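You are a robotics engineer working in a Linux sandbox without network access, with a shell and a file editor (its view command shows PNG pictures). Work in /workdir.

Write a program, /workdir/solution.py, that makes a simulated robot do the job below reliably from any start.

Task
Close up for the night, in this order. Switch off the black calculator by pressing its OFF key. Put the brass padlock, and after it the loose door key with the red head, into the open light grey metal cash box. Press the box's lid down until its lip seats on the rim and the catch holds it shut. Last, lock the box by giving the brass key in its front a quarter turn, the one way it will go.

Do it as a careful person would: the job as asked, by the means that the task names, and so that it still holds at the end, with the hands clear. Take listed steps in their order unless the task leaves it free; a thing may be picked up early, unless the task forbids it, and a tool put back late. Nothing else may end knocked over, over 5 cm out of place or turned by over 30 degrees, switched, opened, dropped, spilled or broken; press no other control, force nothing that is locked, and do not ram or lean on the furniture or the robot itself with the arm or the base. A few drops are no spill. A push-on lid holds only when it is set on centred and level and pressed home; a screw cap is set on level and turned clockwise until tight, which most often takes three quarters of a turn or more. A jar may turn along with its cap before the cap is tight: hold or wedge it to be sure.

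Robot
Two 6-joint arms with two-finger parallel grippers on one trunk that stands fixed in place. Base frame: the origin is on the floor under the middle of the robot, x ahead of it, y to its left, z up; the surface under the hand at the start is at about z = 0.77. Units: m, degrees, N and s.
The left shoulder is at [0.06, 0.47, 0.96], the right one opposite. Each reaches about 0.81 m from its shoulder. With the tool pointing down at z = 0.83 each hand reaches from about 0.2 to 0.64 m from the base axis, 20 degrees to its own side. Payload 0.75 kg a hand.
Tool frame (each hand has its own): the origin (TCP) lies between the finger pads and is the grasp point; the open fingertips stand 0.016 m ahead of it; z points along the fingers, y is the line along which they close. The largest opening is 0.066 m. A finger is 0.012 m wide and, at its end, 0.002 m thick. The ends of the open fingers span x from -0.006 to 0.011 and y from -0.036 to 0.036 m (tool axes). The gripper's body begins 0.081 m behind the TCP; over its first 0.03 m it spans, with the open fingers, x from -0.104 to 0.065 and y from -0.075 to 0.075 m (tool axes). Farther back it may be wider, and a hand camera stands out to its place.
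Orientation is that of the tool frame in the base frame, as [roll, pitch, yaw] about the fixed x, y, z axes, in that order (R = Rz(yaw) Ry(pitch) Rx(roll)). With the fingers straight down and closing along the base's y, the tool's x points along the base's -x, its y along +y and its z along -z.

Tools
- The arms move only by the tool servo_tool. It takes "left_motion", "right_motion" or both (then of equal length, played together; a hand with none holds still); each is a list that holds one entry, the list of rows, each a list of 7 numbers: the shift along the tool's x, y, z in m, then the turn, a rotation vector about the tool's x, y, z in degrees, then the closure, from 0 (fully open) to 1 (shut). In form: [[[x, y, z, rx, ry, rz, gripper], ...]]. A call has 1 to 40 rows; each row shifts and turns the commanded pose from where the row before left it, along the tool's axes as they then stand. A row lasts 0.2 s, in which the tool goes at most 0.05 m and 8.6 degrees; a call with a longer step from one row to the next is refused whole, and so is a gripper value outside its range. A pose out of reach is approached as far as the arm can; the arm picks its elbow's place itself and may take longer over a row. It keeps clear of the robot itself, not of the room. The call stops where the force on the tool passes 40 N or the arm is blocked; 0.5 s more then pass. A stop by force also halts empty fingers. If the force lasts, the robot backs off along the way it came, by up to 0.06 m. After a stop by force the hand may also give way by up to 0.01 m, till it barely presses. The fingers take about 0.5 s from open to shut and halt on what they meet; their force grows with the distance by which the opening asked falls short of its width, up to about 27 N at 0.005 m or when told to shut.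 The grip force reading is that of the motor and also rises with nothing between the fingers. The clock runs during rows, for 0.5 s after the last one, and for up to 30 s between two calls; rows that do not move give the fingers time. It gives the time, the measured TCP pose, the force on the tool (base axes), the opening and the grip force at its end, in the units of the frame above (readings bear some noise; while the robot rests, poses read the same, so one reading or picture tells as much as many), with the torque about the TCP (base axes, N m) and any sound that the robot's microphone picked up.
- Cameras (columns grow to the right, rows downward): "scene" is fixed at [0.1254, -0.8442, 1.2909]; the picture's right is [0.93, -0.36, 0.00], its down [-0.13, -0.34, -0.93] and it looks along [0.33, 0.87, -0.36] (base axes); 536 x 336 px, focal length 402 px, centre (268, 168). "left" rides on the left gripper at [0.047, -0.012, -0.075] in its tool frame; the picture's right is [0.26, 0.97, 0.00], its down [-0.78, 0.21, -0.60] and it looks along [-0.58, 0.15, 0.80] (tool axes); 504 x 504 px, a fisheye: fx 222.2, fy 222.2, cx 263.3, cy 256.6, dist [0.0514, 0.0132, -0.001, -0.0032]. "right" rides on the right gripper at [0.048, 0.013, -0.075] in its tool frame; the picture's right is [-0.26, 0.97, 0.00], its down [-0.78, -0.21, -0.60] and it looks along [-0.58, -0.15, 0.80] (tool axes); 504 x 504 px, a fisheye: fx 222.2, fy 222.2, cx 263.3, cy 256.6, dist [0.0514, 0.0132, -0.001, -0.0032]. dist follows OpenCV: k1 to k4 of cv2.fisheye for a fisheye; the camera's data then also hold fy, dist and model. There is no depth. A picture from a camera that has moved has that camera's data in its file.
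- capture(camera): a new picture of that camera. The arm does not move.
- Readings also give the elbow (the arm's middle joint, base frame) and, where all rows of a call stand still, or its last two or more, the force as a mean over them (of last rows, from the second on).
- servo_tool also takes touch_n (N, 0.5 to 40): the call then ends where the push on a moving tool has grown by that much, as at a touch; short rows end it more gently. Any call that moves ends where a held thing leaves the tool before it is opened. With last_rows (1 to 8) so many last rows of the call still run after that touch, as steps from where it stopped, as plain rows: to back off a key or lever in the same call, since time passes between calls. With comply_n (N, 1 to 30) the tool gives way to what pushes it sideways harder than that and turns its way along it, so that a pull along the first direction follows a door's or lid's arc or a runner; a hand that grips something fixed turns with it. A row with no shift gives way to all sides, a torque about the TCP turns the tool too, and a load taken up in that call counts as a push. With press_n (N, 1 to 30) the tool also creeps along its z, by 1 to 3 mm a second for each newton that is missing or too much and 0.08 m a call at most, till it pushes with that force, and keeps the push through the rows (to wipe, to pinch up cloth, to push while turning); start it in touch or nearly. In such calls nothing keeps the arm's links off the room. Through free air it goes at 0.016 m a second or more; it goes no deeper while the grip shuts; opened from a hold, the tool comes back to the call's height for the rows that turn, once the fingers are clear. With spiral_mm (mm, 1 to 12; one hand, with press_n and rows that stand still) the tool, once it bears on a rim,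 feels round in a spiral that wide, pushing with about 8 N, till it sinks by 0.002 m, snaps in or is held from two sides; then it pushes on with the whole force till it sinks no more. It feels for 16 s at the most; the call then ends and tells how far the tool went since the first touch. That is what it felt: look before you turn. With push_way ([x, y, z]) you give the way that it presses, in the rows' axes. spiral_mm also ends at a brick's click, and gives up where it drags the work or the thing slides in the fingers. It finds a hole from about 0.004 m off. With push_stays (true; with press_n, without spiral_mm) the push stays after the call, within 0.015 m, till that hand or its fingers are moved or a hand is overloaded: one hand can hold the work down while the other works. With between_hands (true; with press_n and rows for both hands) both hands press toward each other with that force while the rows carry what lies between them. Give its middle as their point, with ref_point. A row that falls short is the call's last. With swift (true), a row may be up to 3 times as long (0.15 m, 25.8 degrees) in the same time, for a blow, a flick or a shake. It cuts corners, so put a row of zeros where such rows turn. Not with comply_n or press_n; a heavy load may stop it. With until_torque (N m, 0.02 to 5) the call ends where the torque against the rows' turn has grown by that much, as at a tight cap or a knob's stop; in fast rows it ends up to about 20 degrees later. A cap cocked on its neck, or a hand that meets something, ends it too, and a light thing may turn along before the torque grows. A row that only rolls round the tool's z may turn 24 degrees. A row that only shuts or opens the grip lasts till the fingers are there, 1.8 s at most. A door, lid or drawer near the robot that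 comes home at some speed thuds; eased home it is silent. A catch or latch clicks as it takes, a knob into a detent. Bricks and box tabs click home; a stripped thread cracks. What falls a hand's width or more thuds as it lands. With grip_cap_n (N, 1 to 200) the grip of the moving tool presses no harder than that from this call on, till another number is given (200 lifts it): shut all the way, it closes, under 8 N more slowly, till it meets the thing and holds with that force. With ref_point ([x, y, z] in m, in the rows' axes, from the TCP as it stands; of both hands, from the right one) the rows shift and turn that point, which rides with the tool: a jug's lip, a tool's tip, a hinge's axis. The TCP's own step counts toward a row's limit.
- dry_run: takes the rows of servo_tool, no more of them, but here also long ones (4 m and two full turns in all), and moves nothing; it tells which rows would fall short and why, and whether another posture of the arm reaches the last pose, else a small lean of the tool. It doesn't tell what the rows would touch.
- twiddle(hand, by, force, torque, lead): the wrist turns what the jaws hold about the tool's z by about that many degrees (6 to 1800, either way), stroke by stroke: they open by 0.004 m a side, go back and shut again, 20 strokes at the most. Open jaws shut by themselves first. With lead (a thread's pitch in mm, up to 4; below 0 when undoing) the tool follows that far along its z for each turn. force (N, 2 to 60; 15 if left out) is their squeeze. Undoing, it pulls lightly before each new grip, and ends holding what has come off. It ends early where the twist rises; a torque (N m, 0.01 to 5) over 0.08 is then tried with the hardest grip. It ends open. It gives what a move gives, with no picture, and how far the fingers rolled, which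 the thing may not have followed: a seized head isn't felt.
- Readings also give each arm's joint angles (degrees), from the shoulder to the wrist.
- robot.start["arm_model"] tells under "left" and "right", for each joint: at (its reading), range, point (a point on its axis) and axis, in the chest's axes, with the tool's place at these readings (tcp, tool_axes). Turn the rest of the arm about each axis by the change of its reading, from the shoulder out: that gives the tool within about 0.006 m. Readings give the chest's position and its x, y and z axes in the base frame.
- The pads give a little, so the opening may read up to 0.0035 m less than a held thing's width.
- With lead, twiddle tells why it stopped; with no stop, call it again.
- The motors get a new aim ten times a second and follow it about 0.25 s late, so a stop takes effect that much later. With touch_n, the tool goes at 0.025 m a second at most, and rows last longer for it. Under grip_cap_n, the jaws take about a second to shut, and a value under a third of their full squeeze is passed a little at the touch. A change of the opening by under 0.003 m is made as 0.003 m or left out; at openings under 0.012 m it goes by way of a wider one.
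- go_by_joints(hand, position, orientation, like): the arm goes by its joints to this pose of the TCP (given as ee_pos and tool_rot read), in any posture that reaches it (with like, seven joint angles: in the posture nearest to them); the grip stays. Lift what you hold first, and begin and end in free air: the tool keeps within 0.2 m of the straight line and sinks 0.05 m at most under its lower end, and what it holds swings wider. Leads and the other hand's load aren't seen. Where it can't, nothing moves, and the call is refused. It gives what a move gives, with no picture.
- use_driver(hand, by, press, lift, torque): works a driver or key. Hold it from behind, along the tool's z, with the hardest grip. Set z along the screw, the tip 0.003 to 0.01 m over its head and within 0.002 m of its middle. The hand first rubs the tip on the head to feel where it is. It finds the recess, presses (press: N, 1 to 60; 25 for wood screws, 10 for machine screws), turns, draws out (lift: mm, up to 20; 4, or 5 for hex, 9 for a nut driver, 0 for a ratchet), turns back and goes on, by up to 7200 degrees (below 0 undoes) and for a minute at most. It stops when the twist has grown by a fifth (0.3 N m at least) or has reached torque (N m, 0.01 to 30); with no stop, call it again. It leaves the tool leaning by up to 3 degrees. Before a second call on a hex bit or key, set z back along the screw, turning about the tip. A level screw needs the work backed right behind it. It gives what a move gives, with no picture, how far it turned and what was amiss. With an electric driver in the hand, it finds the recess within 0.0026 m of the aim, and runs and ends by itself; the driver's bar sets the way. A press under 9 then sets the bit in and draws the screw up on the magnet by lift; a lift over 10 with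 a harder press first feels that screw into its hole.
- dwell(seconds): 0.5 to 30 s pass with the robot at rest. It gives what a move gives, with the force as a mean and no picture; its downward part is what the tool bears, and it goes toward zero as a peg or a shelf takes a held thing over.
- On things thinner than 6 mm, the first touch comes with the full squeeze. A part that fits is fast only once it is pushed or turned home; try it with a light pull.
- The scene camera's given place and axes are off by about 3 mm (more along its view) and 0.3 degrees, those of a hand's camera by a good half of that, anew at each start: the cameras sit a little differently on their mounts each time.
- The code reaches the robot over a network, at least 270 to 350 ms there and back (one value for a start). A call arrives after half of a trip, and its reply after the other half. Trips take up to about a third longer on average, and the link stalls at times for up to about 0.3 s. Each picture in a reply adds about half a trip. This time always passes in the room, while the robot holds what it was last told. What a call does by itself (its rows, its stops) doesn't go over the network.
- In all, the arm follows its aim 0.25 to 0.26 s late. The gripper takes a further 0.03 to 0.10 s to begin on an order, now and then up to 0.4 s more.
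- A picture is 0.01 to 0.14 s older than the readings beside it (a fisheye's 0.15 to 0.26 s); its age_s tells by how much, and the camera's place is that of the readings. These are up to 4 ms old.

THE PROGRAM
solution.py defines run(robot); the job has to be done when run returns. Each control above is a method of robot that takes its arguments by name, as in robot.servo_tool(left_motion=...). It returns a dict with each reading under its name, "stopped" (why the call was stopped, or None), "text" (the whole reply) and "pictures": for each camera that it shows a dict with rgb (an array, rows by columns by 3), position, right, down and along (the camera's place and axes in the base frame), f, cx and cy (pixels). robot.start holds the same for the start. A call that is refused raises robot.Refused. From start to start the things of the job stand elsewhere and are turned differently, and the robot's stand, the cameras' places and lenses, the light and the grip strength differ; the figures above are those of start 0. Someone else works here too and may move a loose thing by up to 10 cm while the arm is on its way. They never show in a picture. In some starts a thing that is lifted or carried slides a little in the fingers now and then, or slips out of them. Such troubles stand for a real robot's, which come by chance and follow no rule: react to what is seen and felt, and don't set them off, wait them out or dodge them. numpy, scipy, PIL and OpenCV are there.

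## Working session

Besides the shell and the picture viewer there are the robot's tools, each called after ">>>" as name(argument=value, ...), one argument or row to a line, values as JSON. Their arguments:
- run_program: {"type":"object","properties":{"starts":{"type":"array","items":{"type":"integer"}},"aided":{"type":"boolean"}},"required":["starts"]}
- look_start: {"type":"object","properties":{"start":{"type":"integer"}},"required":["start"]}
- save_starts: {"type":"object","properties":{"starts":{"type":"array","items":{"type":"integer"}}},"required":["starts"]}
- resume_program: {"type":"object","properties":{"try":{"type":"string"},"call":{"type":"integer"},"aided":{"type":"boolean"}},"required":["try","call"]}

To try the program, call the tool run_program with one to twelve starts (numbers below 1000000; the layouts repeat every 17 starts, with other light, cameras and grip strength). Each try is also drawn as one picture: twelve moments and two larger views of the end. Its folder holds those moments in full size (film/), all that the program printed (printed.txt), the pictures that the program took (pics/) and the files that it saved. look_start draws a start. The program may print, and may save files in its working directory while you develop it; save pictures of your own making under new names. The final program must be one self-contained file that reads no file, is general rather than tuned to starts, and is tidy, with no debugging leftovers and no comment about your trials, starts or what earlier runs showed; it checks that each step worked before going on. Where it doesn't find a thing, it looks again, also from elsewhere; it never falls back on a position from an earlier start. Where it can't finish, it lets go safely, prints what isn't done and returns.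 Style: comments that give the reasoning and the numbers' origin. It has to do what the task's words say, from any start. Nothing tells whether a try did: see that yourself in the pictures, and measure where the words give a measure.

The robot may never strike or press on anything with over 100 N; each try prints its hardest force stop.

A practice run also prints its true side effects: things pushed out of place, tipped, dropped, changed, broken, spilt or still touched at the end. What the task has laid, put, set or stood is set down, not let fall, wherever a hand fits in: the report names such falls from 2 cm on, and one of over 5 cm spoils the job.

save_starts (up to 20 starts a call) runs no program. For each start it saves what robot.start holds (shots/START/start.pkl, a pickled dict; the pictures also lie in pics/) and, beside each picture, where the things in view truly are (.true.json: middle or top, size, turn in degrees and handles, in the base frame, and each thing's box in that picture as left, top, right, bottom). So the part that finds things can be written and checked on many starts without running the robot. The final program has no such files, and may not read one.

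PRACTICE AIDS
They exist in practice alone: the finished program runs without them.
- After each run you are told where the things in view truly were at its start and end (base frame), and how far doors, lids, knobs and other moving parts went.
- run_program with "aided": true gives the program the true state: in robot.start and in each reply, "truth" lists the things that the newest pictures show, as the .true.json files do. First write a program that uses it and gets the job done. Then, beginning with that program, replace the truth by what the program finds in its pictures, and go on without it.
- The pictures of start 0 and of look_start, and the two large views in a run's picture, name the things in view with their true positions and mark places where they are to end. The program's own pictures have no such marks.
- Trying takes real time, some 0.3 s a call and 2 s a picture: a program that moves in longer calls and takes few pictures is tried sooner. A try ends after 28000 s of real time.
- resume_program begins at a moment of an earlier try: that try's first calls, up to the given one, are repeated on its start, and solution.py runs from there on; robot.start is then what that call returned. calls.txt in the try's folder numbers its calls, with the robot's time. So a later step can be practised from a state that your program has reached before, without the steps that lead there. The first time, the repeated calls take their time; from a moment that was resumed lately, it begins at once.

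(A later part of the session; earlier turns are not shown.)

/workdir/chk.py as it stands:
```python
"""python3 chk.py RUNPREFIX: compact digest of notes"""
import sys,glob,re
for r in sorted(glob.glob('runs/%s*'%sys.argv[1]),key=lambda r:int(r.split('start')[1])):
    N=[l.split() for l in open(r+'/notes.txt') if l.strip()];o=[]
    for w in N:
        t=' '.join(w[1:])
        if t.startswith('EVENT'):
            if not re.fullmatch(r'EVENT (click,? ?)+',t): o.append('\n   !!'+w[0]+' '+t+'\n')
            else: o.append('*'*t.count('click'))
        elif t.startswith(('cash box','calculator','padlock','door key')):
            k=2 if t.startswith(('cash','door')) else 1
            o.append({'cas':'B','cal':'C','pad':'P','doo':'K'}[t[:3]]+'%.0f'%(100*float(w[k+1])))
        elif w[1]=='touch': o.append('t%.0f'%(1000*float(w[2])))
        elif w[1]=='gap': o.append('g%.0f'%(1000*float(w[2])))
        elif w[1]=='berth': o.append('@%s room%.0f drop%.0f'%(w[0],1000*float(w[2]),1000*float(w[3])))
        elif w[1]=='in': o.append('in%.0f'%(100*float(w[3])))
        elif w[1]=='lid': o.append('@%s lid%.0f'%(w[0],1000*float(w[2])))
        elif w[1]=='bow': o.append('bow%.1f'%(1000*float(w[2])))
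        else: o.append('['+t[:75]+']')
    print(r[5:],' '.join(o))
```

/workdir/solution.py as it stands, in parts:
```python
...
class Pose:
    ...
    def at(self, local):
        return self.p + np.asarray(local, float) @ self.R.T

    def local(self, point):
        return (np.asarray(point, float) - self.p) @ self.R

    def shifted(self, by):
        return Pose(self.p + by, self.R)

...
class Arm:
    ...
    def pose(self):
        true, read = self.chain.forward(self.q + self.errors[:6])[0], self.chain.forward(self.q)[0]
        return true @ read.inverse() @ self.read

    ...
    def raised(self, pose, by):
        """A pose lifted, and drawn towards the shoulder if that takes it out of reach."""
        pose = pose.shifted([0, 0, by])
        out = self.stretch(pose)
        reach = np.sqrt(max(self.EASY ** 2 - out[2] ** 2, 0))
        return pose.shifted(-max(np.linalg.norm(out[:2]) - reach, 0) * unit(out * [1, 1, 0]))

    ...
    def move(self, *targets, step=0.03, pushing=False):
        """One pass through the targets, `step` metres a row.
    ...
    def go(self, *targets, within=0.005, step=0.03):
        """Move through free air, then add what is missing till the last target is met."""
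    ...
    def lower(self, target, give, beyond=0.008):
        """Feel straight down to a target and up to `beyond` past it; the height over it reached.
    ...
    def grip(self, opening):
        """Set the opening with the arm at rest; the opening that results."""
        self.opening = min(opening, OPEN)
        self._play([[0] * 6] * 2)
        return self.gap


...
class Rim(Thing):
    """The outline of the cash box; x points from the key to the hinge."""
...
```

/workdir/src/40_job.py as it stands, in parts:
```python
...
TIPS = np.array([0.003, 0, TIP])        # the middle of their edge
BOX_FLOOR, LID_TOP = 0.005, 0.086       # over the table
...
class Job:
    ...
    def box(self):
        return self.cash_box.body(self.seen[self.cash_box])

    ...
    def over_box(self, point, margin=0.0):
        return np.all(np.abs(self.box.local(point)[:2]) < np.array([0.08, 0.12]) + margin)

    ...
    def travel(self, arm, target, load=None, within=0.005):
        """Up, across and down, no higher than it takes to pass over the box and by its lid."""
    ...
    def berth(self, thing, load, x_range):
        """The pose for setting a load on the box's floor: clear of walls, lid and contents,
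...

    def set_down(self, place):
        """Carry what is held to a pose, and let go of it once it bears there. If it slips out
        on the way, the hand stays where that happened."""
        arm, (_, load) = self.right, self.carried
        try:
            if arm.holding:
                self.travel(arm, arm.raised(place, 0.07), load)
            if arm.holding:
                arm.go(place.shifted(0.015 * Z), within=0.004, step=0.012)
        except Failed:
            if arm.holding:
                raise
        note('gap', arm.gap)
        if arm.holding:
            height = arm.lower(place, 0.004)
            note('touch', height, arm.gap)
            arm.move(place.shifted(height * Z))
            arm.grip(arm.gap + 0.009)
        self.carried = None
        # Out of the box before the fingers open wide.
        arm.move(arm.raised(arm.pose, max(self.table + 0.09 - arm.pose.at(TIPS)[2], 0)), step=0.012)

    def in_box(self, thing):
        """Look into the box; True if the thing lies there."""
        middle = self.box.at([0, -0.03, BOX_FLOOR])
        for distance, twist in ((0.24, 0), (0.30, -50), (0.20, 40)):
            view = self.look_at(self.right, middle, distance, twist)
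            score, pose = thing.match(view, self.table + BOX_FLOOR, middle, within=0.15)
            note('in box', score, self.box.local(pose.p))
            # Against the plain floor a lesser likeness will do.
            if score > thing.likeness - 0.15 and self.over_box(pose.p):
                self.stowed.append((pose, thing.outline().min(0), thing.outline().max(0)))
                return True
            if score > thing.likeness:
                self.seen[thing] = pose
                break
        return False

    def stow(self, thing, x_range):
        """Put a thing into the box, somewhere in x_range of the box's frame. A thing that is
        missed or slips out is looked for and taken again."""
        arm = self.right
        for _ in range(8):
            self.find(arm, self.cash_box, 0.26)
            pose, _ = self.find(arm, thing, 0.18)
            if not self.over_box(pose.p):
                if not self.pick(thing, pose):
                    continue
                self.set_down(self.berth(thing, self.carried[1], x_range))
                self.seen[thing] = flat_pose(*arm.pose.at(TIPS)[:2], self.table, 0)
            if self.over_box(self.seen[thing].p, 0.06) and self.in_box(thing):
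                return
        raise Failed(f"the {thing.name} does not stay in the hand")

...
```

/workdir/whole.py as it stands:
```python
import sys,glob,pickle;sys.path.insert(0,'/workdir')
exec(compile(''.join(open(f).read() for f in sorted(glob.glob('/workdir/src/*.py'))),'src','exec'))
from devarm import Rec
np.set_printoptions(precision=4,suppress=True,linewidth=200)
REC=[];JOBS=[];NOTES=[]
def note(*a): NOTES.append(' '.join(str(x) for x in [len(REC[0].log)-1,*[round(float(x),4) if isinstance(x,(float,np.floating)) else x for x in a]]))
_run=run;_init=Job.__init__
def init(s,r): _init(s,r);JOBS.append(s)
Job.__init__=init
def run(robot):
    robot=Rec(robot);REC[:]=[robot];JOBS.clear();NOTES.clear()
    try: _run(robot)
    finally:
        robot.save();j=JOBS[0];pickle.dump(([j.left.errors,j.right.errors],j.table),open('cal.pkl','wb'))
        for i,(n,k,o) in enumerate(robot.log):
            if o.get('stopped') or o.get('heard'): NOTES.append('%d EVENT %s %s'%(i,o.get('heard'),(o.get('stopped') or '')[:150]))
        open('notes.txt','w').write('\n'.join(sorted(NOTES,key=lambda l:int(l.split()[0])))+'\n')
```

>>> run_program(
  starts=[1020,1021,1022,1023,1024,1025,1026,1027,1028],
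)

```text
start 1020: the program ran to its end; ended at 346 s after 167 calls; force stops 0; side effects: none; picture: runs/024_start1020/film.png
truly, at the start (base frame, m): padlock middle [0.421, -0.281, 0.779], turned -155.0 degrees; cash box top [0.5, 0.07, 0.775], turned -90.0 degrees; door key middle [0.476, -0.142, 0.772], turned 3.0 degrees; cash box lid middle [0.63, 0.071, 0.905], turned to 105.0 degrees (shut 0.0, open 105.0); cash box key middle [0.393, 0.07, 0.804], turned to 90.0 degrees (shut 0.0, open 90.0); cash box middle [0.5, 0.07, 0.798], turned -90.0 degrees
truly, at the end (base frame, m): off key middle [0.664, -0.183, 0.787], slid to -0.0 (shut 0.0, open 0.002); cash box lid middle [0.501, 0.066, 0.848], turned to -0.0 degrees (shut 0.0, open 105.0); cash box key middle [0.396, 0.074, 0.804], turned to -0.0 degrees (shut 0.0, open 90.0); lace mat middle [0.37, -0.19, 0.771], turned -89.0 degrees; fibre tag middle [0.61, 0.39, 0.771], turned -74.0 degrees; fibre tag middle [0.61, 0.31, 0.771], turned -82.0 degrees; fibre tag middle [0.61, 0.23, 0.771], turned -90.0 degrees; tape roll middle [0.58, 0.58, 0.794], turned -90.0 degrees; cash box middle [0.503, 0.065, 0.798], turned -95.0 degrees
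truly, parts that move: cash box lid turns from 0 (shut) to 105 (open) degrees: 105 at the start, -0 to 105 on the way, -0 at the end; cash box key turns from 0 (shut) to 90 (open) degrees: 90 at the start, -0 to 90 on the way, -0 at the end; off key slides from 0 (shut) to 2 (open) mm: -0 at the start, -0 to 2 on the way, -0 at the end; clear key slides from 0 (shut) to 2 (open) mm: -0 at the start, -0 to -0 on the way, -0 at the end; equals key slides from 0 (shut) to 2 (open) mm: -0 at the start, -0 to -0 on the way, -0 at the end; minus key slides from 0 (shut) to 2 (open) mm: -0 at the start, -0 to -0 on the way, -0 at the end; plus key slides from 0 (shut) to 2 (open) mm: -0 at the start, -0 to -0 on the way, -0 at the end; divide key slides from 0 (shut) to 2 (open) mm: -0 at the start, -0 to -0 on the way, -0 at the end
The calculator is off; the padlock and the door key are locked in the cash box.

start 1021: the program ran to its end; ended at 338 s after 167 calls; force stops 0; side effects: none; picture: runs/024_start1021/film.png
truly, at the start (base frame, m): padlock middle [0.351, -0.185, 0.779], turned 21.0 degrees; cash box top [0.5, 0.12, 0.775], turned -90.0 degrees; door key middle [0.452, -0.098, 0.772], turned -95.0 degrees; cash box lid middle [0.63, 0.121, 0.905], turned to 105.0 degrees (shut 0.0, open 105.0); cash box key middle [0.393, 0.12, 0.804], turned to 90.0 degrees (shut 0.0, open 90.0); cash box middle [0.5, 0.12, 0.798], turned -90.0 degrees
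truly, at the end (base frame, m): off key middle [0.665, -0.132, 0.787], slid to -0.0 (shut 0.0, open 0.002); cash box lid middle [0.502, 0.118, 0.848], turned to -0.0 degrees (shut 0.0, open 105.0); cash box key middle [0.397, 0.118, 0.804], turned to -0.0 degrees (shut 0.0, open 90.0); lace mat middle [0.369, -0.14, 0.771], turned -89.0 degrees; fibre tag middle [0.61, 0.36, 0.771], turned -82.0 degrees; cash box middle [0.504, 0.118, 0.798], turned -90.0 degrees; fibre tag middle [0.61, 0.28, 0.771], turned -90.0 degrees; fibre tag middle [0.61, 0.44, 0.771], turned -74.0 degrees
truly, parts that move: cash box lid turns from 0 (shut) to 105 (open) degrees: 105 at the start, -0 to 105 on the way, -0 at the end; cash box key turns from 0 (shut) to 90 (open) degrees: 90 at the start, -0 to 90 on the way, -0 at the end; off key slides from 0 (shut) to 2 (open) mm: -0 at the start, -0 to 1.7 on the way, -0 at the end; clear key slides from 0 (shut) to 2 (open) mm: -0 at the start, -0 to -0 on the way, -0 at the end; minus key slides from 0 (shut) to 2 (open) mm: -0 at the start, -0 to -0 on the way, -0 at the end; equals key slides from 0 (shut) to 2 (open) mm: -0 at the start, -0 to -0 on the way, -0 at the end; plus key slides from 0 (shut) to 2 (open) mm: -0 at the start, -0 to -0 on the way, -0 at the end; divide key slides from 0 (shut) to 2 (open) mm: -0 at the start, -0 to -0 on the way, -0 at the end
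The calculator is off; the padlock and the door key are locked in the cash box.

start 1022: the program ran to its end; ended at 351 s after 166 calls; force stops 0; side effects: none; picture: runs/024_start1022/film.png
truly, at the start (base frame, m): off key middle [0.665, -0.183, 0.787], slid to -0.0 (shut 0.0, open 0.002); padlock middle [0.346, -0.103, 0.779], turned 119.0 degrees; cash box top [0.5, 0.07, 0.775], turned -90.0 degrees; door key middle [0.481, -0.135, 0.772], turned -155.0 degrees; cash box lid middle [0.63, 0.071, 0.905], turned to 105.0 degrees (shut 0.0, open 105.0); cash box key middle [0.393, 0.07, 0.804], turned to 90.0 degrees (shut 0.0, open 90.0); cash box middle [0.5, 0.07, 0.798], turned -90.0 degrees
truly, at the end (base frame, m): off key middle [0.665, -0.183, 0.787], slid to -0.0 (shut 0.0, open 0.002); cash box lid middle [0.501, 0.067, 0.848], turned to -0.0 degrees (shut 0.0, open 105.0); cash box key middle [0.397, 0.074, 0.804], turned to -0.0 degrees (shut 0.0, open 90.0); lace mat middle [0.371, -0.188, 0.771], turned -88.0 degrees; fibre tag middle [0.61, 0.39, 0.771], turned -74.0 degrees; fibre tag middle [0.61, 0.31, 0.771], turned -82.0 degrees; fibre tag middle [0.61, 0.23, 0.771], turned -90.0 degrees; tape roll middle [0.58, 0.58, 0.794], turned -90.0 degrees; cash box middle [0.504, 0.066, 0.798], turned -94.0 degrees
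truly, parts that move: off key slides from 0 (shut) to 2 (open) mm: -0 at the start, -0 to 1.7 on the way, -0 at the end; cash box lid turns from 0 (shut) to 105 (open) degrees: 105 at the start, -0 to 105 on the way, -0 at the end; cash box key turns from 0 (shut) to 90 (open) degrees: 90 at the start, -0 to 90 on the way, -0 at the end; clear key slides from 0 (shut) to 2 (open) mm: -0 at the start, -0 to -0 on the way, -0 at the end; equals key slides from 0 (shut) to 2 (open) mm: -0 at the start, -0 to -0 on the way, -0 at the end; minus key slides from 0 (shut) to 2 (open) mm: -0 at the start, -0 to -0 on the way, -0 at the end; point key slides from 0 (shut) to 2 (open) mm: -0 at the start, -0 to -0 on the way, -0 at the end; plus key slides from 0 (shut) to 2 (open) mm: -0 at the start, -0 to -0 on the way, -0 at the end
The calculator is off; the padlock and the door key are locked in the cash box.

start 1023: the program ran to its end; ended at 354 s after 167 calls; force stops 0; side effects: none; picture: runs/024_start1023/film.png
truly, at the start (base frame, m): padlock middle [0.385, -0.181, 0.779], turned -113.0 degrees; cash box top [0.5, 0.12, 0.775], turned -90.0 degrees; door key middle [0.418, -0.106, 0.772], turned -122.0 degrees; cash box lid middle [0.63, 0.121, 0.905], turned to 105.0 degrees (shut 0.0, open 105.0); cash box key middle [0.393, 0.12, 0.804], turned to 90.0 degrees (shut 0.0, open 90.0); cash box middle [0.5, 0.12, 0.798], turned -90.0 degrees
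truly, at the end (base frame, m): off key middle [0.665, -0.133, 0.787], slid to -0.0 (shut 0.0, open 0.002); cash box lid middle [0.5, 0.12, 0.848], turned to -0.0 degrees (shut 0.0, open 105.0); cash box key middle [0.395, 0.124, 0.804], turned to -0.0 degrees (shut 0.0, open 90.0); lace mat middle [0.377, -0.142, 0.771], turned -88.0 degrees; fibre tag middle [0.61, 0.36, 0.771], turned -82.0 degrees; cash box middle [0.503, 0.119, 0.798], turned -92.0 degrees; fibre tag middle [0.61, 0.44, 0.771], turned -74.0 degrees; tape roll middle [0.58, 0.63, 0.794], turned -90.0 degrees
truly, parts that move: cash box lid turns from 0 (shut) to 105 (open) degrees: 105 at the start, -0 to 105 on the way, -0 at the end; cash box key turns from 0 (shut) to 90 (open) degrees: 90 at the start, -0 to 90 on the way, -0 at the end; off key slides from 0 (shut) to 2 (open) mm: -0 at the start, -0 to 1.5 on the way, -0 at the end; clear key slides from 0 (shut) to 2 (open) mm: -0 at the start, -0 to -0 on the way, -0 at the end; equals key slides from 0 (shut) to 2 (open) mm: -0 at the start, -0 to -0 on the way, -0 at the end; minus key slides from 0 (shut) to 2 (open) mm: -0 at the start, -0 to -0 on the way, -0 at the end; plus key slides from 0 (shut) to 2 (open) mm: -0 at the start, -0 to -0 on the way, -0 at the end; point key slides from 0 (shut) to 2 (open) mm: -0 at the start, -0 to -0 on the way, -0 at the end
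The calculator is off; the padlock and the door key are locked in the cash box.

start 1024: the program ran to its end; ended at 334 s after 162 calls; force stops 0; side effects: padlock was dropped, not set down; padlock was let fall 6 cm into its place; picture: runs/024_start1024/film.png
truly, at the start (base frame, m): off key middle [0.665, -0.233, 0.787], slid to -0.0 (shut 0.0, open 0.002); padlock middle [0.34, -0.1, 0.779], turned -151.0 degrees; cash box top [0.5, 0.02, 0.775], turned -90.0 degrees; door key middle [0.465, -0.18, 0.772], turned 5.0 degrees; cash box lid middle [0.63, 0.021, 0.905], turned to 105.0 degrees (shut 0.0, open 105.0); cash box key middle [0.393, 0.02, 0.804], turned to 90.0 degrees (shut 0.0, open 90.0); cash box middle [0.5, 0.02, 0.798], turned -90.0 degrees
truly, at the end (base frame, m): off key middle [0.665, -0.233, 0.787], slid to -0.0 (shut 0.0, open 0.002); cash box lid middle [0.501, 0.018, 0.848], turned to -0.0 degrees (shut 0.0, open 105.0); cash box key middle [0.396, 0.027, 0.804], turned to -0.0 degrees (shut 0.0, open 90.0); lace mat middle [0.371, -0.24, 0.771], turned -88.0 degrees; tape roll middle [0.58, 0.53, 0.794], turned -90.0 degrees; fibre tag middle [0.61, 0.26, 0.771], turned -82.0 degrees; fibre tag middle [0.61, 0.18, 0.771], turned -90.0 degrees; divide key middle [0.661, -0.212, 0.787], slid to -0.0 (shut 0.0, open 0.002)
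truly, parts that move: off key slides from 0 (shut) to 2 (open) mm: -0 at the start, -0 to 2 on the way, -0 at the end; cash box lid turns from 0 (shut) to 105 (open) degrees: 105 at the start, -0 to 105 on the way, -0 at the end; cash box key turns from 0 (shut) to 90 (open) degrees: 90 at the start, -0 to 90 on the way, -0 at the end; clear key slides from 0 (shut) to 2 (open) mm: -0 at the start, -0 to -0 on the way, -0 at the end; minus key slides from 0 (shut) to 2 (open) mm: -0 at the start, -0 to -0 on the way, -0 at the end; equals key slides from 0 (shut) to 2 (open) mm: -0 at the start, -0 to -0 on the way, -0 at the end; divide key slides from 0 (shut) to 2 (open) mm: -0 at the start, -0 to -0 on the way, -0 at the end; plus key slides from 0 (shut) to 2 (open) mm: -0 at the start, -0 to -0 on the way, -0 at the end
The calculator is off; the padlock and the door key are locked in the cash box.

start 1025: the program ran to its end; ended at 351 s after 169 calls; force stops 0; side effects: none; picture: runs/024_start1025/film.png
truly, at the start (base frame, m): padlock middle [0.413, -0.146, 0.779], turned -46.0 degrees; cash box top [0.5, 0.07, 0.775], turned -90.0 degrees; door key middle [0.49, -0.15, 0.772], turned -90.0 degrees; cash box lid middle [0.63, 0.071, 0.905], turned to 105.0 degrees (shut 0.0, open 105.0); cash box key middle [0.393, 0.07, 0.804], turned to 90.0 degrees (shut 0.0, open 90.0); cash box middle [0.5, 0.07, 0.798], turned -90.0 degrees
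truly, at the end (base frame, m): off key middle [0.664, -0.183, 0.787], slid to -0.0 (shut 0.0, open 0.002); cash box lid middle [0.502, 0.07, 0.848], turned to -0.0 degrees (shut 0.0, open 105.0); cash box key middle [0.397, 0.072, 0.804], turned to -0.0 degrees (shut 0.0, open 90.0); lace mat middle [0.38, -0.193, 0.771], turned -88.0 degrees; fibre tag middle [0.61, 0.39, 0.771], turned -74.0 degrees; fibre tag middle [0.61, 0.31, 0.771], turned -82.0 degrees; fibre tag middle [0.61, 0.23, 0.771], turned -90.0 degrees; tape roll middle [0.58, 0.58, 0.794], turned -90.0 degrees; cash box middle [0.504, 0.07, 0.798], turned -91.0 degrees
truly, parts that move: cash box lid turns from 0 (shut) to 105 (open) degrees: 105 at the start, -0 to 105 on the way, -0 at the end; cash box key turns from 0 (shut) to 90 (open) degrees: 90 at the start, -0 to 90 on the way, -0 at the end; off key slides from 0 (shut) to 2 (open) mm: -0 at the start, -0 to 1.6 on the way, -0 at the end; clear key slides from 0 (shut) to 2 (open) mm: -0 at the start, -0 to -0 on the way, -0 at the end; equals key slides from 0 (shut) to 2 (open) mm: -0 at the start, -0 to -0 on the way, -0 at the end; minus key slides from 0 (shut) to 2 (open) mm: -0 at the start, -0 to -0 on the way, -0 at the end; plus key slides from 0 (shut) to 2 (open) mm: -0 at the start, -0 to -0 on the way, -0 at the end; divide key slides from 0 (shut) to 2 (open) mm: -0 at the start, -0 to -0 on the way, -0 at the end
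The calculator is off; the padlock and the door key are locked in the cash box.

start 1026: the program ran to its end; ended at 336 s after 166 calls; force stops 0; side effects: none; picture: runs/024_start1026/film.png
truly, at the start (base frame, m): padlock middle [0.435, -0.331, 0.779], turned -137.0 degrees; cash box top [0.5, -0.03, 0.775], turned -90.0 degrees; door key middle [0.479, -0.244, 0.772], turned -26.0 degrees; cash box lid middle [0.63, -0.029, 0.905], turned to 105.0 degrees (shut 0.0, open 105.0); cash box key middle [0.393, -0.03, 0.804], turned to 90.0 degrees (shut 0.0, open 90.0); lace mat middle [0.37, -0.29, 0.771], turned -88.0 degrees; cash box middle [0.5, -0.03, 0.798], turned -90.0 degrees; clear key middle [0.655, -0.22, 0.787], slid to -0.0 (shut 0.0, open 0.002); minus key middle [0.658, -0.241, 0.787], slid to -0.0 (shut 0.0, open 0.002)
truly, at the end (base frame, m): off key middle [0.664, -0.283, 0.787], slid to -0.0 (shut 0.0, open 0.002); cash box lid middle [0.5, -0.034, 0.848], turned to -0.0 degrees (shut 0.0, open 105.0); cash box key middle [0.395, -0.028, 0.804], turned to 0.0 degrees (shut 0.0, open 90.0); lace mat middle [0.374, -0.284, 0.771], turned -88.0 degrees; tape roll middle [0.58, 0.48, 0.794], turned -90.0 degrees; fibre tag middle [0.61, 0.29, 0.771], turned -74.0 degrees; fibre tag middle [0.61, 0.21, 0.771], turned -82.0 degrees; tape roll middle [0.59, 0.6, 0.794], turned -90.0 degrees; divide key middle [0.661, -0.262, 0.787], slid to -0.0 (shut 0.0, open 0.002); minus key middle [0.658, -0.241, 0.787], slid to -0.0 (shut 0.0, open 0.002); clear key middle [0.655, -0.221, 0.787], slid to -0.0 (shut 0.0, open 0.002); lace mat middle [0.665, -0.265, 0.771], turned -89.0 degrees
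truly, parts that move: cash box lid turns from 0 (shut) to 105 (open) degrees: 105 at the start, -0 to 105 on the way, -0 at the end; cash box key turns from 0 (shut) to 90 (open) degrees: 90 at the start, -0 to 90 on the way, 0 at the end; clear key slides from 0 (shut) to 2 (open) mm: -0 at the start, -0 to -0 on the way, -0 at the end; minus key slides from 0 (shut) to 2 (open) mm: -0 at the start, -0 to -0 on the way, -0 at the end; off key slides from 0 (shut) to 2 (open) mm: -0 at the start, -0 to 1.9 on the way, -0 at the end; divide key slides from 0 (shut) to 2 (open) mm: -0 at the start, -0 to -0 on the way, -0 at the end; equals key slides from 0 (shut) to 2 (open) mm: -0 at the start, -0 to -0 on the way, -0 at the end; plus key slides from 0 (shut) to 2 (open) mm: -0 at the start, -0 to -0 on the way, -0 at the end
The calculator is off; the padlock and the door key are locked in the cash box.

start 1027: the program ran to its end; ended at 367 s after 179 calls; force stops 0; side effects: none; picture: runs/024_start1027/film.png
truly, at the start (base frame, m): off key middle [0.665, -0.183, 0.787], slid to -0.0 (shut 0.0, open 0.002); padlock middle [0.309, -0.185, 0.779], turned -125.0 degrees; cash box top [0.5, 0.07, 0.775], turned -90.0 degrees; door key middle [0.464, -0.151, 0.772], turned -117.0 degrees; cash box lid middle [0.63, 0.071, 0.905], turned to 105.0 degrees (shut 0.0, open 105.0); cash box key middle [0.393, 0.07, 0.804], turned to 90.0 degrees (shut 0.0, open 90.0); lace mat middle [0.37, -0.19, 0.771], turned -89.0 degrees; cash box middle [0.5, 0.07, 0.798], turned -90.0 degrees
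truly, at the end (base frame, m): off key middle [0.665, -0.183, 0.787], slid to -0.0 (shut 0.0, open 0.002); cash box top [0.505, 0.068, 0.775], turned -91.0 degrees; cash box lid middle [0.503, 0.069, 0.848], turned to -0.0 degrees (shut 0.0, open 105.0); cash box key middle [0.398, 0.071, 0.804], turned to -0.0 degrees (shut 0.0, open 90.0); lace mat middle [0.377, -0.192, 0.771], turned -89.0 degrees; fibre tag middle [0.61, 0.39, 0.771], turned -74.0 degrees; fibre tag middle [0.61, 0.31, 0.771], turned -82.0 degrees; tape roll middle [0.58, 0.58, 0.794], turned -90.0 degrees; fibre tag middle [0.61, 0.23, 0.771], turned -90.0 degrees; cash box middle [0.505, 0.068, 0.798], turned -91.0 degrees
truly, parts that move: off key slides from 0 (shut) to 2 (open) mm: -0 at the start, -0 to 1.7 on the way, -0 at the end; cash box lid turns from 0 (shut) to 105 (open) degrees: 105 at the start, -0 to 105 on the way, -0 at the end; cash box key turns from 0 (shut) to 90 (open) degrees: 90 at the start, -0 to 90 on the way, -0 at the end; clear key slides from 0 (shut) to 2 (open) mm: -0 at the start, -0 to -0 on the way, -0 at the end; equals key slides from 0 (shut) to 2 (open) mm: -0 at the start, -0 to -0 on the way, -0 at the end; minus key slides from 0 (shut) to 2 (open) mm: -0 at the start, -0 to -0 on the way, -0 at the end; point key slides from 0 (shut) to 2 (open) mm: -0 at the start, -0 to -0 on the way, -0 at the end; plus key slides from 0 (shut) to 2 (open) mm: -0 at the start, -0 to -0 on the way, -0 at the end
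The calculator is off; the padlock and the door key are locked in the cash box.

start 1028: the program ran to its end; ended at 383 s after 192 calls; force stops 0; side effects: none; picture: runs/024_start1028/film.png
truly, at the start (base frame, m): off key middle [0.665, -0.233, 0.787], slid to -0.0 (shut 0.0, open 0.002); padlock middle [0.354, -0.178, 0.779], turned 14.0 degrees; cash box top [0.5, 0.02, 0.775], turned -90.0 degrees; door key middle [0.453, -0.201, 0.772], turned 155.0 degrees; cash box lid middle [0.63, 0.021, 0.905], turned to 105.0 degrees (shut 0.0, open 105.0); cash box key middle [0.393, 0.02, 0.804], turned to 90.0 degrees (shut 0.0, open 90.0); lace mat middle [0.37, -0.24, 0.771], turned -89.0 degrees; cash box middle [0.5, 0.02, 0.798], turned -90.0 degrees
truly, at the end (base frame, m): off key middle [0.665, -0.233, 0.787], slid to -0.0 (shut 0.0, open 0.002); cash box lid middle [0.5, 0.02, 0.848], turned to -0.0 degrees (shut 0.0, open 105.0); cash box key middle [0.395, 0.024, 0.804], turned to 0.0 degrees (shut 0.0, open 90.0); lace mat middle [0.371, -0.239, 0.771], turned -89.0 degrees; tape roll middle [0.58, 0.53, 0.794], turned -90.0 degrees; fibre tag middle [0.61, 0.26, 0.771], turned -82.0 degrees; fibre tag middle [0.61, 0.18, 0.771], turned -90.0 degrees
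truly, parts that move: off key slides from 0 (shut) to 2 (open) mm: -0 at the start, -0 to 2 on the way, -0 at the end; cash box lid turns from 0 (shut) to 105 (open) degrees: 105 at the start, -0 to 105 on the way, -0 at the end; cash box key turns from 0 (shut) to 90 (open) degrees: 90 at the start, -0 to 90 on the way, 0 at the end; clear key slides from 0 (shut) to 2 (open) mm: -0 at the start, -0 to -0 on the way, -0 at the end; minus key slides from 0 (shut) to 2 (open) mm: -0 at the start, -0 to -0 on the way, -0 at the end; equals key slides from 0 (shut) to 2 (open) mm: -0 at the start, -0 to -0 on the way, -0 at the end; divide key slides from 0 (shut) to 2 (open) mm: -0 at the start, -0 to -0 on the way, -0 at the end; plus key slides from 0 (shut) to 2 (open) mm: -0 at the start, -0 to -0 on the way, -0 at the end
The calculator is off; the padlock and the door key are locked in the cash box.
```

```bash
cd /workdir && ls runs/024_start1024 runs/024_start1024/pics; sed -n 60,80p runs/024_start1024/calls.txt | cut -c1-330; grep -l "left the tool" runs/02[124]*/calls.txt
```

```text
runs/024_start1024:
calls.txt
film
film.png
pics
printed.txt
solution.py

runs/024_start1024/pics:
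000_left.json
000_left.png
000_right.json
000_right.png
000_scene.json
000_scene.png
003_left.json
003_left.png
007_left.json
007_left.png
011_left.json
011_left.png
015_left.json
015_left.png
021_right.json
021_right.png
024_right.json
024_right.png
028_right.json
028_right.png
032_right.json
032_right.png
036_right.json
036_right.png
041_right.json
041_right.png
045_right.json
045_right.png
063_right.json
063_right.png
067_right.json
067_right.png
071_right.json
071_right.png
075_right.json
075_right.png
097_right.json
097_right.png
101_right.json
101_right.png
105_right.json
105_right.png
108_right.json
108_right.png
139_right.json
139_right.png
144_left.json
144_left.png
155_left.json
155_left.png
177_left.json
177_left.png
60 146.6 s servo_tool
61 147.6 s servo_tool
62 148.7 s servo_tool
63 149.7 s servo_tool
64 150.7 s servo_tool
65 151.8 s servo_tool
66 152.8 s servo_tool
67 153.8 s servo_tool
68 154.8 s servo_tool
69 155.9 s servo_tool
70 156.9 s servo_tool
71 158.8 s servo_tool
72 160.3 s servo_tool
73 166.0 s servo_tool
74 167.3 s servo_tool
75 168.5 s servo_tool
76 170.3 s servo_tool
77 171.6 s dwell
78 171.9 s capture
79 175.1 s servo_tool
80 176.4 s dwell
```

```bash
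cd /workdir && cp whole.py solution.py; cat tk.py tr.py
```

```text
from off import *
def trace(run,a,b,h,name):
    L=pickle.load(open(run+'/log.pkl','rb'));A=FakeArm(L[0][2],h);e,z=pickle.load(open(run+'/cal.pkl','rb'));e=e[h=='right']
    for i in range(a,min(b+1,len(L))):
        n,k,o=L[i];T=[t for t in o.get('truth') or [] if t['name']==name and 'centre' in t]
        s=' '.join(str(T[0].get(x)) for x in('centre','yaw','tilt','now') if x in T[0]) if T else ''
        if 'right_ee_pos' in o:
            A.take(o);P=A.chain.forward(A.q+e[:6])[0]@A.chain.forward(A.q)[0].inverse()@A.read
            print(i,((P.at(TIPS)-[0,0,z])*1000).round(1),'roll %.1f'%np.degrees(np.arcsin(P.R[2,1])),'lean %.1f'%np.degrees(np.arcsin(P.R[2,0])),'Fz',o[h+'_ft_force'][2],'gap',o[h+'_finger_gap'],s,'STOP' if o.get('stopped') else '')
trace('runs/'+sys.argv[1],int(sys.argv[2]),int(sys.argv[3]),sys.argv[4],sys.argv[5])
"""python3 tr.py run first last side: calibrated tip path"""
from off import *
def trace(run,a,b,h,off=(.0025,0,.016)):
    L=pickle.load(open(run+'/log.pkl','rb'));A=FakeArm(L[0][2],h);e,z=pickle.load(open(run+'/cal.pkl','rb'));e=e[h=='right']
    for i in range(a,min(b+1,len(L))):
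        n,k,o=L[i]
        if 'right_ee_pos' in o:
            A.take(o);P=A.chain.forward(A.q+e[:6])[0]@A.chain.forward(A.q)[0].inverse()@A.read
            print(i,n[:5],len(list(k.values())[0][0]) if n[0]=='s' else '',((P.at(off)-[0,0,z])*1000).round(1),'z',P.R[:,2].round(2),'y',P.R[:,1].round(2),'F',o[h+'_ft_force'],o[h+'_finger_gap'],o.get('heard') or '',(o.get('stopped') or '')[:80])
        elif o.get('truth'): print(i,[(t['name'],t['centre'],t.get('yaw',t.get('now'))) for t in o['truth'] if 'centre' in t and t['name'] in('cash box','door key','padlock','cash box key')])
if __name__=='__main__': trace('runs/'+sys.argv[1],int(sys.argv[2]),int(sys.argv[3]),sys.argv[4])
```

>>> run_program(
  starts=[1024],
  aided=true,
)

```text
start 1024: the program ran to its end; ended at 380 s after 191 calls; force stops 0; side effects: none; picture: runs/025_start1024/film.png
truly, at the start (base frame, m): off key middle [0.665, -0.233, 0.787], slid to -0.0 (shut 0.0, open 0.002); padlock middle [0.34, -0.1, 0.779], turned -151.0 degrees; cash box top [0.5, 0.02, 0.775], turned -90.0 degrees; door key middle [0.465, -0.18, 0.772], turned 5.0 degrees; cash box lid middle [0.63, 0.021, 0.905], turned to 105.0 degrees (shut 0.0, open 105.0); cash box key middle [0.393, 0.02, 0.804], turned to 90.0 degrees (shut 0.0, open 90.0); cash box middle [0.5, 0.02, 0.798], turned -90.0 degrees
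truly, at the end (base frame, m): off key middle [0.665, -0.233, 0.787], slid to -0.0 (shut 0.0, open 0.002); cash box lid middle [0.501, 0.014, 0.848], turned to -0.0 degrees (shut 0.0, open 105.0); cash box key middle [0.397, 0.024, 0.804], turned to -0.0 degrees (shut 0.0, open 90.0); lace mat middle [0.371, -0.235, 0.771], turned -88.0 degrees; tape roll middle [0.58, 0.53, 0.794], turned -90.0 degrees; fibre tag middle [0.61, 0.26, 0.771], turned -82.0 degrees; fibre tag middle [0.61, 0.18, 0.771], turned -90.0 degrees; divide key middle [0.662, -0.212, 0.787], slid to -0.0 (shut 0.0, open 0.002)
truly, parts that move: off key slides from 0 (shut) to 2 (open) mm: -0 at the start, -0 to 1.8 on the way, -0 at the end; cash box lid turns from 0 (shut) to 105 (open) degrees: 105 at the start, -0 to 105 on the way, -0 at the end; cash box key turns from 0 (shut) to 90 (open) degrees: 90 at the start, -0 to 90 on the way, -0 at the end; clear key slides from 0 (shut) to 2 (open) mm: -0 at the start, -0 to -0 on the way, -0 at the end; minus key slides from 0 (shut) to 2 (open) mm: -0 at the start, -0 to -0 on the way, -0 at the end; equals key slides from 0 (shut) to 2 (open) mm: -0 at the start, -0 to -0 on the way, -0 at the end; divide key slides from 0 (shut) to 2 (open) mm: -0 at the start, -0 to -0 on the way, -0 at the end; plus key slides from 0 (shut) to 2 (open) mm: -0 at the start, -0 to -0 on the way, -0 at the end
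The calculator is off; the padlock and the door key are locked in the cash box.
```

```bash
cd /workdir && python3 chk.py 025; cp final.py solution.py
```

```text
025_start1024 B91 C81 C81 C79 * C82 B92 P93 P94 P92 t2 g39 @70 room15 drop2 g0 
   !!71 EVENT None stopped in row 1 (right hand): the held thing left the tool; the commanded pose is now the measured one
 B92 P94 P92 t0 g39 @94 room15 drop2 g39 t2 in90 B92 K94 K97 K96 t-1 g22 @128 room15 drop8 g22 t-4 in91 B91 * B92 @174 lid-5 B93 bow21.7 bow2.8
```

```bash
cd /workdir && python3 - <<'EOF'
s=open('src/40_job.py').read()
a=s.index('    def set_down(self, place):');b=s.index('    def in_box(self, thing):')
s=s[:a]+'''    def set_down(self, place):
        """Carry what is held to a pose, and let go of it once it bears there. If it slips out
        on the way, the hand stays where that happened and the answer is False.

        From over the rim, a slip into the box is a fall of more than 5 cm. So the hand turns and
        settles beside the box, and then goes 15 mm over the wall and down in a single pass.
        """
        arm, (_, load) = self.right, self.carried
        above = arm.raised(place, Rim.top + 0.015 - BOX_FLOOR)
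        aside = self.over_box(place.p) * (self.box.local(above.at(load))[:, 1].max() + 0.14)
        try:
            if arm.holding:
                self.travel(arm, above.shifted(self.box.R @ [0, -aside, 0]), load)
            if arm.holding:
                arm.move(above, place.shifted(0.03 * Z), step=0.025)
                note('pass', self.box.R.T @ (arm.pose.p - place.p) * 1000)
            if arm.holding:
                arm.go(place.shifted(0.015 * Z), within=0.004, step=0.012)
        except Failed:
            if arm.holding:
                raise
        note('gap', arm.gap)
        held = arm.holding
        if held:
            height = arm.lower(place, 0.004)
            note('touch', height, arm.gap)
            arm.move(place.shifted(height * Z))
            arm.grip(arm.gap + 0.009)
        self.carried = None
        # Out of the box before the fingers open wide.
        arm.move(arm.raised(arm.pose, max(self.table + 0.09 - arm.pose.at(TIPS)[2], 0)), step=0.012)
        return held

'''+s[b:]
s=s.replace('''                self.set_down(self.berth(thing, self.carried[1], x_range))
''','''                if not self.set_down(self.berth(thing, self.carried[1], x_range)):
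                    print(f"The {thing.name} slipped out of the hand.")
''')
open('src/40_job.py','w').write(s)
EOF
cp whole.py solution.py; sed -i "s/        elif w\[1\]=='touch'/        elif w[1]=='pass': o.append('pass'+str([round(float(x)) for x in re.findall(r'-?[\\\\d.]+',t)]).replace(' ',''))\n&/" chk.py; grep pass chk.py
```

```text
        elif w[1]=='pass': o.append('pass'+str([round(float(x)) for x in re.findall(r'-?[\d.]+',t)]).replace(' ',''))
```

>>> run_program(
  starts=[219,222,224,225,227,232],
  aided=true,
)

```text
start 219: the program ran to its end; ended at 343 s after 181 calls; force stops 0; side effects: none; picture: runs/026_start219/film.png
truly, at the start (base frame, m): padlock middle [0.476, -0.233, 0.779], turned -71.0 degrees; cash box top [0.55, 0.07, 0.775], turned -90.0 degrees; door key middle [0.495, -0.154, 0.772], turned 33.0 degrees; cash box lid middle [0.68, 0.071, 0.905], turned to 105.0 degrees (shut 0.0, open 105.0); cash box key middle [0.443, 0.07, 0.804], turned to 90.0 degrees (shut 0.0, open 90.0); cash box middle [0.55, 0.07, 0.798], turned -90.0 degrees
truly, at the end (base frame, m): off key middle [0.714, -0.183, 0.787], slid to -0.0 (shut 0.0, open 0.002); cash box lid middle [0.552, 0.071, 0.848], turned to -0.0 degrees (shut 0.0, open 105.0); cash box key middle [0.447, 0.073, 0.804], turned to -0.0 degrees (shut 0.0, open 90.0); lace mat middle [0.425, -0.195, 0.771], turned -88.0 degrees; fibre tag middle [0.66, 0.39, 0.771], turned -74.0 degrees; fibre tag middle [0.66, 0.31, 0.771], turned -82.0 degrees
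truly, parts that move: cash box lid turns from 0 (shut) to 105 (open) degrees: 105 at the start, -0 to 105 on the way, -0 at the end; cash box key turns from 0 (shut) to 90 (open) degrees: 90 at the start, -0 to 90 on the way, -0 at the end; off key slides from 0 (shut) to 2 (open) mm: -0 at the start, -0 to 1.7 on the way, -0 at the end; clear key slides from 0 (shut) to 2 (open) mm: -0 at the start, -0 to -0 on the way, -0 at the end; divide key slides from 0 (shut) to 2 (open) mm: -0 at the start, -0 to -0 on the way, -0 at the end; minus key slides from 0 (shut) to 2 (open) mm: -0 at the start, -0 to -0 on the way, -0 at the end; percent key slides from 0 (shut) to 2 (open) mm: -0 at the start, -0 to -0 on the way, -0 at the end; times key slides from 0 (shut) to 2 (open) mm: -0 at the start, -0 to -0 on the way, -0 at the end
The calculator is off; the padlock and the door key are locked in the cash box.

start 222: the program ran to its end; ended at 350 s after 179 calls; force stops 0; side effects: none; picture: runs/026_start222/film.png
truly, at the start (base frame, m): padlock middle [0.351, -0.185, 0.779], turned 20.0 degrees; cash box top [0.5, 0.12, 0.775], turned -90.0 degrees; door key middle [0.452, -0.098, 0.772], turned -95.0 degrees; cash box lid middle [0.63, 0.121, 0.905], turned to 105.0 degrees (shut 0.0, open 105.0); cash box key middle [0.393, 0.12, 0.804], turned to 90.0 degrees (shut 0.0, open 90.0); cash box middle [0.5, 0.12, 0.798], turned -90.0 degrees; lace mat middle [0.37, -0.14, 0.771], turned -89.0 degrees
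truly, at the end (base frame, m): off key middle [0.664, -0.133, 0.787], slid to -0.0 (shut 0.0, open 0.002); cash box lid middle [0.504, 0.118, 0.848], turned to -0.0 degrees (shut 0.0, open 105.0); cash box key middle [0.399, 0.122, 0.804], turned to 0.0 degrees (shut 0.0, open 90.0); lace mat middle [0.371, -0.14, 0.771], turned -89.0 degrees; fibre tag middle [0.61, 0.36, 0.771], turned -82.0 degrees; cash box middle [0.506, 0.118, 0.798], turned -92.0 degrees; fibre tag middle [0.61, 0.44, 0.771], turned -74.0 degrees
truly, parts that move: cash box lid turns from 0 (shut) to 105 (open) degrees: 105 at the start, -0 to 105 on the way, -0 at the end; cash box key turns from 0 (shut) to 90 (open) degrees: 90 at the start, -0 to 90 on the way, 0 at the end; off key slides from 0 (shut) to 2 (open) mm: -0 at the start, -0 to 2 on the way, -0 at the end; clear key slides from 0 (shut) to 2 (open) mm: -0 at the start, -0 to -0 on the way, -0 at the end; minus key slides from 0 (shut) to 2 (open) mm: -0 at the start, -0 to -0 on the way, -0 at the end; equals key slides from 0 (shut) to 2 (open) mm: -0 at the start, -0 to -0 on the way, -0 at the end; plus key slides from 0 (shut) to 2 (open) mm: -0 at the start, -0 to -0 on the way, -0 at the end; divide key slides from 0 (shut) to 2 (open) mm: -0 at the start, -0 to -0 on the way, -0 at the end
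The calculator is off; the padlock and the door key are locked in the cash box.

start 224: the program ran to its end; ended at 328 s after 173 calls; force stops 0; side effects: none; picture: runs/026_start224/film.png
truly, at the start (base frame, m): padlock middle [0.385, -0.181, 0.779], turned -113.0 degrees; cash box top [0.5, 0.12, 0.775], turned -90.0 degrees; door key middle [0.418, -0.106, 0.772], turned -122.0 degrees; cash box lid middle [0.63, 0.121, 0.905], turned to 105.0 degrees (shut 0.0, open 105.0); cash box key middle [0.393, 0.12, 0.804], turned to 90.0 degrees (shut 0.0, open 90.0); cash box middle [0.5, 0.12, 0.798], turned -90.0 degrees
truly, at the end (base frame, m): off key middle [0.664, -0.133, 0.787], slid to -0.0 (shut 0.0, open 0.002); cash box lid middle [0.503, 0.115, 0.848], turned to -0.0 degrees (shut 0.0, open 105.0); cash box key middle [0.399, 0.124, 0.804], turned to -0.0 degrees (shut 0.0, open 90.0); lace mat middle [0.374, -0.141, 0.771], turned -88.0 degrees; fibre tag middle [0.61, 0.36, 0.771], turned -82.0 degrees; cash box middle [0.506, 0.114, 0.798], turned -95.0 degrees; fibre tag middle [0.61, 0.28, 0.771], turned -90.0 degrees; fibre tag middle [0.61, 0.44, 0.771], turned -74.0 degrees
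truly, parts that move: cash box lid turns from 0 (shut) to 105 (open) degrees: 105 at the start, -0 to 105 on the way, -0 at the end; cash box key turns from 0 (shut) to 90 (open) degrees: 90 at the start, -0 to 90 on the way, -0 at the end; off key slides from 0 (shut) to 2 (open) mm: -0 at the start, -0 to 2 on the way, -0 at the end; clear key slides from 0 (shut) to 2 (open) mm: -0 at the start, -0 to -0 on the way, -0 at the end; equals key slides from 0 (shut) to 2 (open) mm: -0 at the start, -0 to -0 on the way, -0 at the end; minus key slides from 0 (shut) to 2 (open) mm: -0 at the start, -0 to -0 on the way, -0 at the end; plus key slides from 0 (shut) to 2 (open) mm: -0 at the start, -0 to -0 on the way, -0 at the end; point key slides from 0 (shut) to 2 (open) mm: -0 at the start, -0 to -0 on the way, -0 at the end
The calculator is off; the padlock and the door key are locked in the cash box.

start 225: the program ran to its end; ended at 342 s after 179 calls; force stops 0; side effects: none; picture: runs/026_start225/film.png
truly, at the start (base frame, m): off key middle [0.665, -0.233, 0.787], slid to -0.0 (shut 0.0, open 0.002); padlock middle [0.34, -0.1, 0.779], turned -151.0 degrees; cash box top [0.5, 0.02, 0.775], turned -90.0 degrees; door key middle [0.465, -0.18, 0.772], turned 5.0 degrees; cash box lid middle [0.63, 0.021, 0.905], turned to 105.0 degrees (shut 0.0, open 105.0); cash box key middle [0.393, 0.02, 0.804], turned to 90.0 degrees (shut 0.0, open 90.0); lace mat middle [0.37, -0.24, 0.771], turned -89.0 degrees; cash box middle [0.5, 0.02, 0.798], turned -90.0 degrees
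truly, at the end (base frame, m): off key middle [0.665, -0.233, 0.787], slid to -0.0 (shut 0.0, open 0.002); cash box lid middle [0.502, 0.017, 0.848], turned to -0.0 degrees (shut 0.0, open 105.0); cash box key middle [0.397, 0.021, 0.804], turned to -0.0 degrees (shut 0.0, open 90.0); lace mat middle [0.371, -0.234, 0.771], turned -89.0 degrees; tape roll middle [0.58, 0.53, 0.794], turned -90.0 degrees; fibre tag middle [0.61, 0.34, 0.771], turned -74.0 degrees; fibre tag middle [0.61, 0.26, 0.771], turned -82.0 degrees; fibre tag middle [0.61, 0.18, 0.771], turned -90.0 degrees; divide key middle [0.662, -0.212, 0.787], slid to -0.0 (shut 0.0, open 0.002)
truly, parts that move: off key slides from 0 (shut) to 2 (open) mm: -0 at the start, -0 to 2 on the way, -0 at the end; cash box lid turns from 0 (shut) to 105 (open) degrees: 105 at the start, -0 to 105 on the way, -0 at the end; cash box key turns from 0 (shut) to 90 (open) degrees: 90 at the start, -0 to 90 on the way, -0 at the end; clear key slides from 0 (shut) to 2 (open) mm: -0 at the start, -0 to -0 on the way, -0 at the end; minus key slides from 0 (shut) to 2 (open) mm: -0 at the start, -0 to -0 on the way, -0 at the end; equals key slides from 0 (shut) to 2 (open) mm: -0 at the start, -0 to -0 on the way, -0 at the end; divide key slides from 0 (shut) to 2 (open) mm: -0 at the start, -0 to -0 on the way, -0 at the end; plus key slides from 0 (shut) to 2 (open) mm: -0 at the start, -0 to -0 on the way, -0 at the end
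The calculator is off; the padlock and the door key are locked in the cash box.

start 227: the program ran to its end; ended at 345 s after 173 calls; force stops 0; side effects: none; picture: runs/026_start227/film.png
truly, at the start (base frame, m): off key middle [0.665, -0.283, 0.787], slid to -0.0 (shut 0.0, open 0.002); padlock middle [0.435, -0.331, 0.779], turned -137.0 degrees; cash box top [0.5, -0.03, 0.775], turned -90.0 degrees; door key middle [0.479, -0.244, 0.772], turned -27.0 degrees; cash box lid middle [0.63, -0.029, 0.905], turned to 105.0 degrees (shut 0.0, open 105.0); cash box key middle [0.393, -0.03, 0.804], turned to 90.0 degrees (shut 0.0, open 90.0); lace mat middle [0.37, -0.29, 0.771], turned -89.0 degrees; cash box middle [0.5, -0.03, 0.798], turned -90.0 degrees
truly, at the end (base frame, m): off key middle [0.665, -0.283, 0.787], slid to -0.0 (shut 0.0, open 0.002); cash box lid middle [0.5, -0.03, 0.848], turned to -0.0 degrees (shut 0.0, open 105.0); cash box key middle [0.395, -0.025, 0.804], turned to -0.0 degrees (shut 0.0, open 90.0); lace mat middle [0.371, -0.289, 0.771], turned -88.0 degrees; tape roll middle [0.58, 0.48, 0.794], turned -90.0 degrees; fibre tag middle [0.61, 0.29, 0.771], turned -74.0 degrees; fibre tag middle [0.61, 0.21, 0.771], turned -82.0 degrees; tape roll middle [0.59, 0.6, 0.794], turned -90.0 degrees; divide key middle [0.662, -0.262, 0.787], slid to -0.0 (shut 0.0, open 0.002); minus key middle [0.658, -0.241, 0.787], slid to -0.0 (shut 0.0, open 0.002); clear key middle [0.655, -0.22, 0.787], slid to -0.0 (shut 0.0, open 0.002); lace mat middle [0.665, -0.265, 0.771], turned -89.0 degrees
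truly, parts that move: off key slides from 0 (shut) to 2 (open) mm: -0 at the start, -0 to 2 on the way, -0 at the end; cash box lid turns from 0 (shut) to 105 (open) degrees: 105 at the start, -0 to 105 on the way, -0 at the end; cash box key turns from 0 (shut) to 90 (open) degrees: 90 at the start, -0 to 90 on the way, -0 at the end; clear key slides from 0 (shut) to 2 (open) mm: -0 at the start, -0 to -0 on the way, -0 at the end; equals key slides from 0 (shut) to 2 (open) mm: -0 at the start, -0 to -0 on the way, -0 at the end; minus key slides from 0 (shut) to 2 (open) mm: -0 at the start, -0 to -0 on the way, -0 at the end; divide key slides from 0 (shut) to 2 (open) mm: -0 at the start, -0 to -0 on the way, -0 at the end; plus key slides from 0 (shut) to 2 (open) mm: -0 at the start, -0 to -0 on the way, -0 at the end
The calculator is off; the padlock and the door key are locked in the cash box.

start 232: the program ran to its end; ended at 322 s after 163 calls; force stops 0; side effects: none; picture: runs/026_start232/film.png
truly, at the start (base frame, m): off key middle [0.665, -0.283, 0.787], slid to -0.0 (shut 0.0, open 0.002); padlock middle [0.438, -0.326, 0.779], turned 18.0 degrees; cash box top [0.5, -0.03, 0.775], turned -90.0 degrees; door key middle [0.416, -0.249, 0.772], turned -161.0 degrees; cash box lid middle [0.63, -0.029, 0.905], turned to 105.0 degrees (shut 0.0, open 105.0); cash box key middle [0.393, -0.03, 0.804], turned to 90.0 degrees (shut 0.0, open 90.0); tape roll middle [0.58, 0.48, 0.794], turned -90.0 degrees; tape roll middle [0.59, 0.6, 0.794], turned -90.0 degrees
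truly, at the end (base frame, m): off key middle [0.665, -0.283, 0.787], slid to -0.0 (shut 0.0, open 0.002); cash box lid middle [0.498, -0.029, 0.848], turned to -0.0 degrees (shut 0.0, open 105.0); cash box key middle [0.393, -0.027, 0.804], turned to -0.0 degrees (shut 0.0, open 90.0); lace mat middle [0.375, -0.294, 0.771], turned -88.0 degrees; tape roll middle [0.58, 0.48, 0.794], turned -90.0 degrees; fibre tag middle [0.61, 0.29, 0.771], turned -74.0 degrees; fibre tag middle [0.61, 0.21, 0.771], turned -82.0 degrees; tape roll middle [0.59, 0.6, 0.794], turned -90.0 degrees; divide key middle [0.661, -0.262, 0.787], slid to -0.0 (shut 0.0, open 0.002); minus key middle [0.658, -0.241, 0.787], slid to -0.0 (shut 0.0, open 0.002); clear key middle [0.655, -0.22, 0.787], slid to -0.0 (shut 0.0, open 0.002); lace mat middle [0.665, -0.265, 0.771], turned -89.0 degrees
truly, parts that move: off key slides from 0 (shut) to 2 (open) mm: -0 at the start, -0 to 1.6 on the way, -0 at the end; cash box lid turns from 0 (shut) to 105 (open) degrees: 105 at the start, -0 to 105 on the way, -0 at the end; cash box key turns from 0 (shut) to 90 (open) degrees: 90 at the start, -0 to 90 on the way, -0 at the end; clear key slides from 0 (shut) to 2 (open) mm: -0 at the start, -0 to -0 on the way, -0 at the end; equals key slides from 0 (shut) to 2 (open) mm: -0 at the start, -0 to -0 on the way, -0 at the end; minus key slides from 0 (shut) to 2 (open) mm: -0 at the start, -0 to -0 on the way, -0 at the end; divide key slides from 0 (shut) to 2 (open) mm: -0 at the start, -0 to -0 on the way, -0 at the end; plus key slides from 0 (shut) to 2 (open) mm: -0 at the start, -0 to -0 on the way, -0 at the end
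The calculator is off; the padlock and the door key are locked in the cash box.
```

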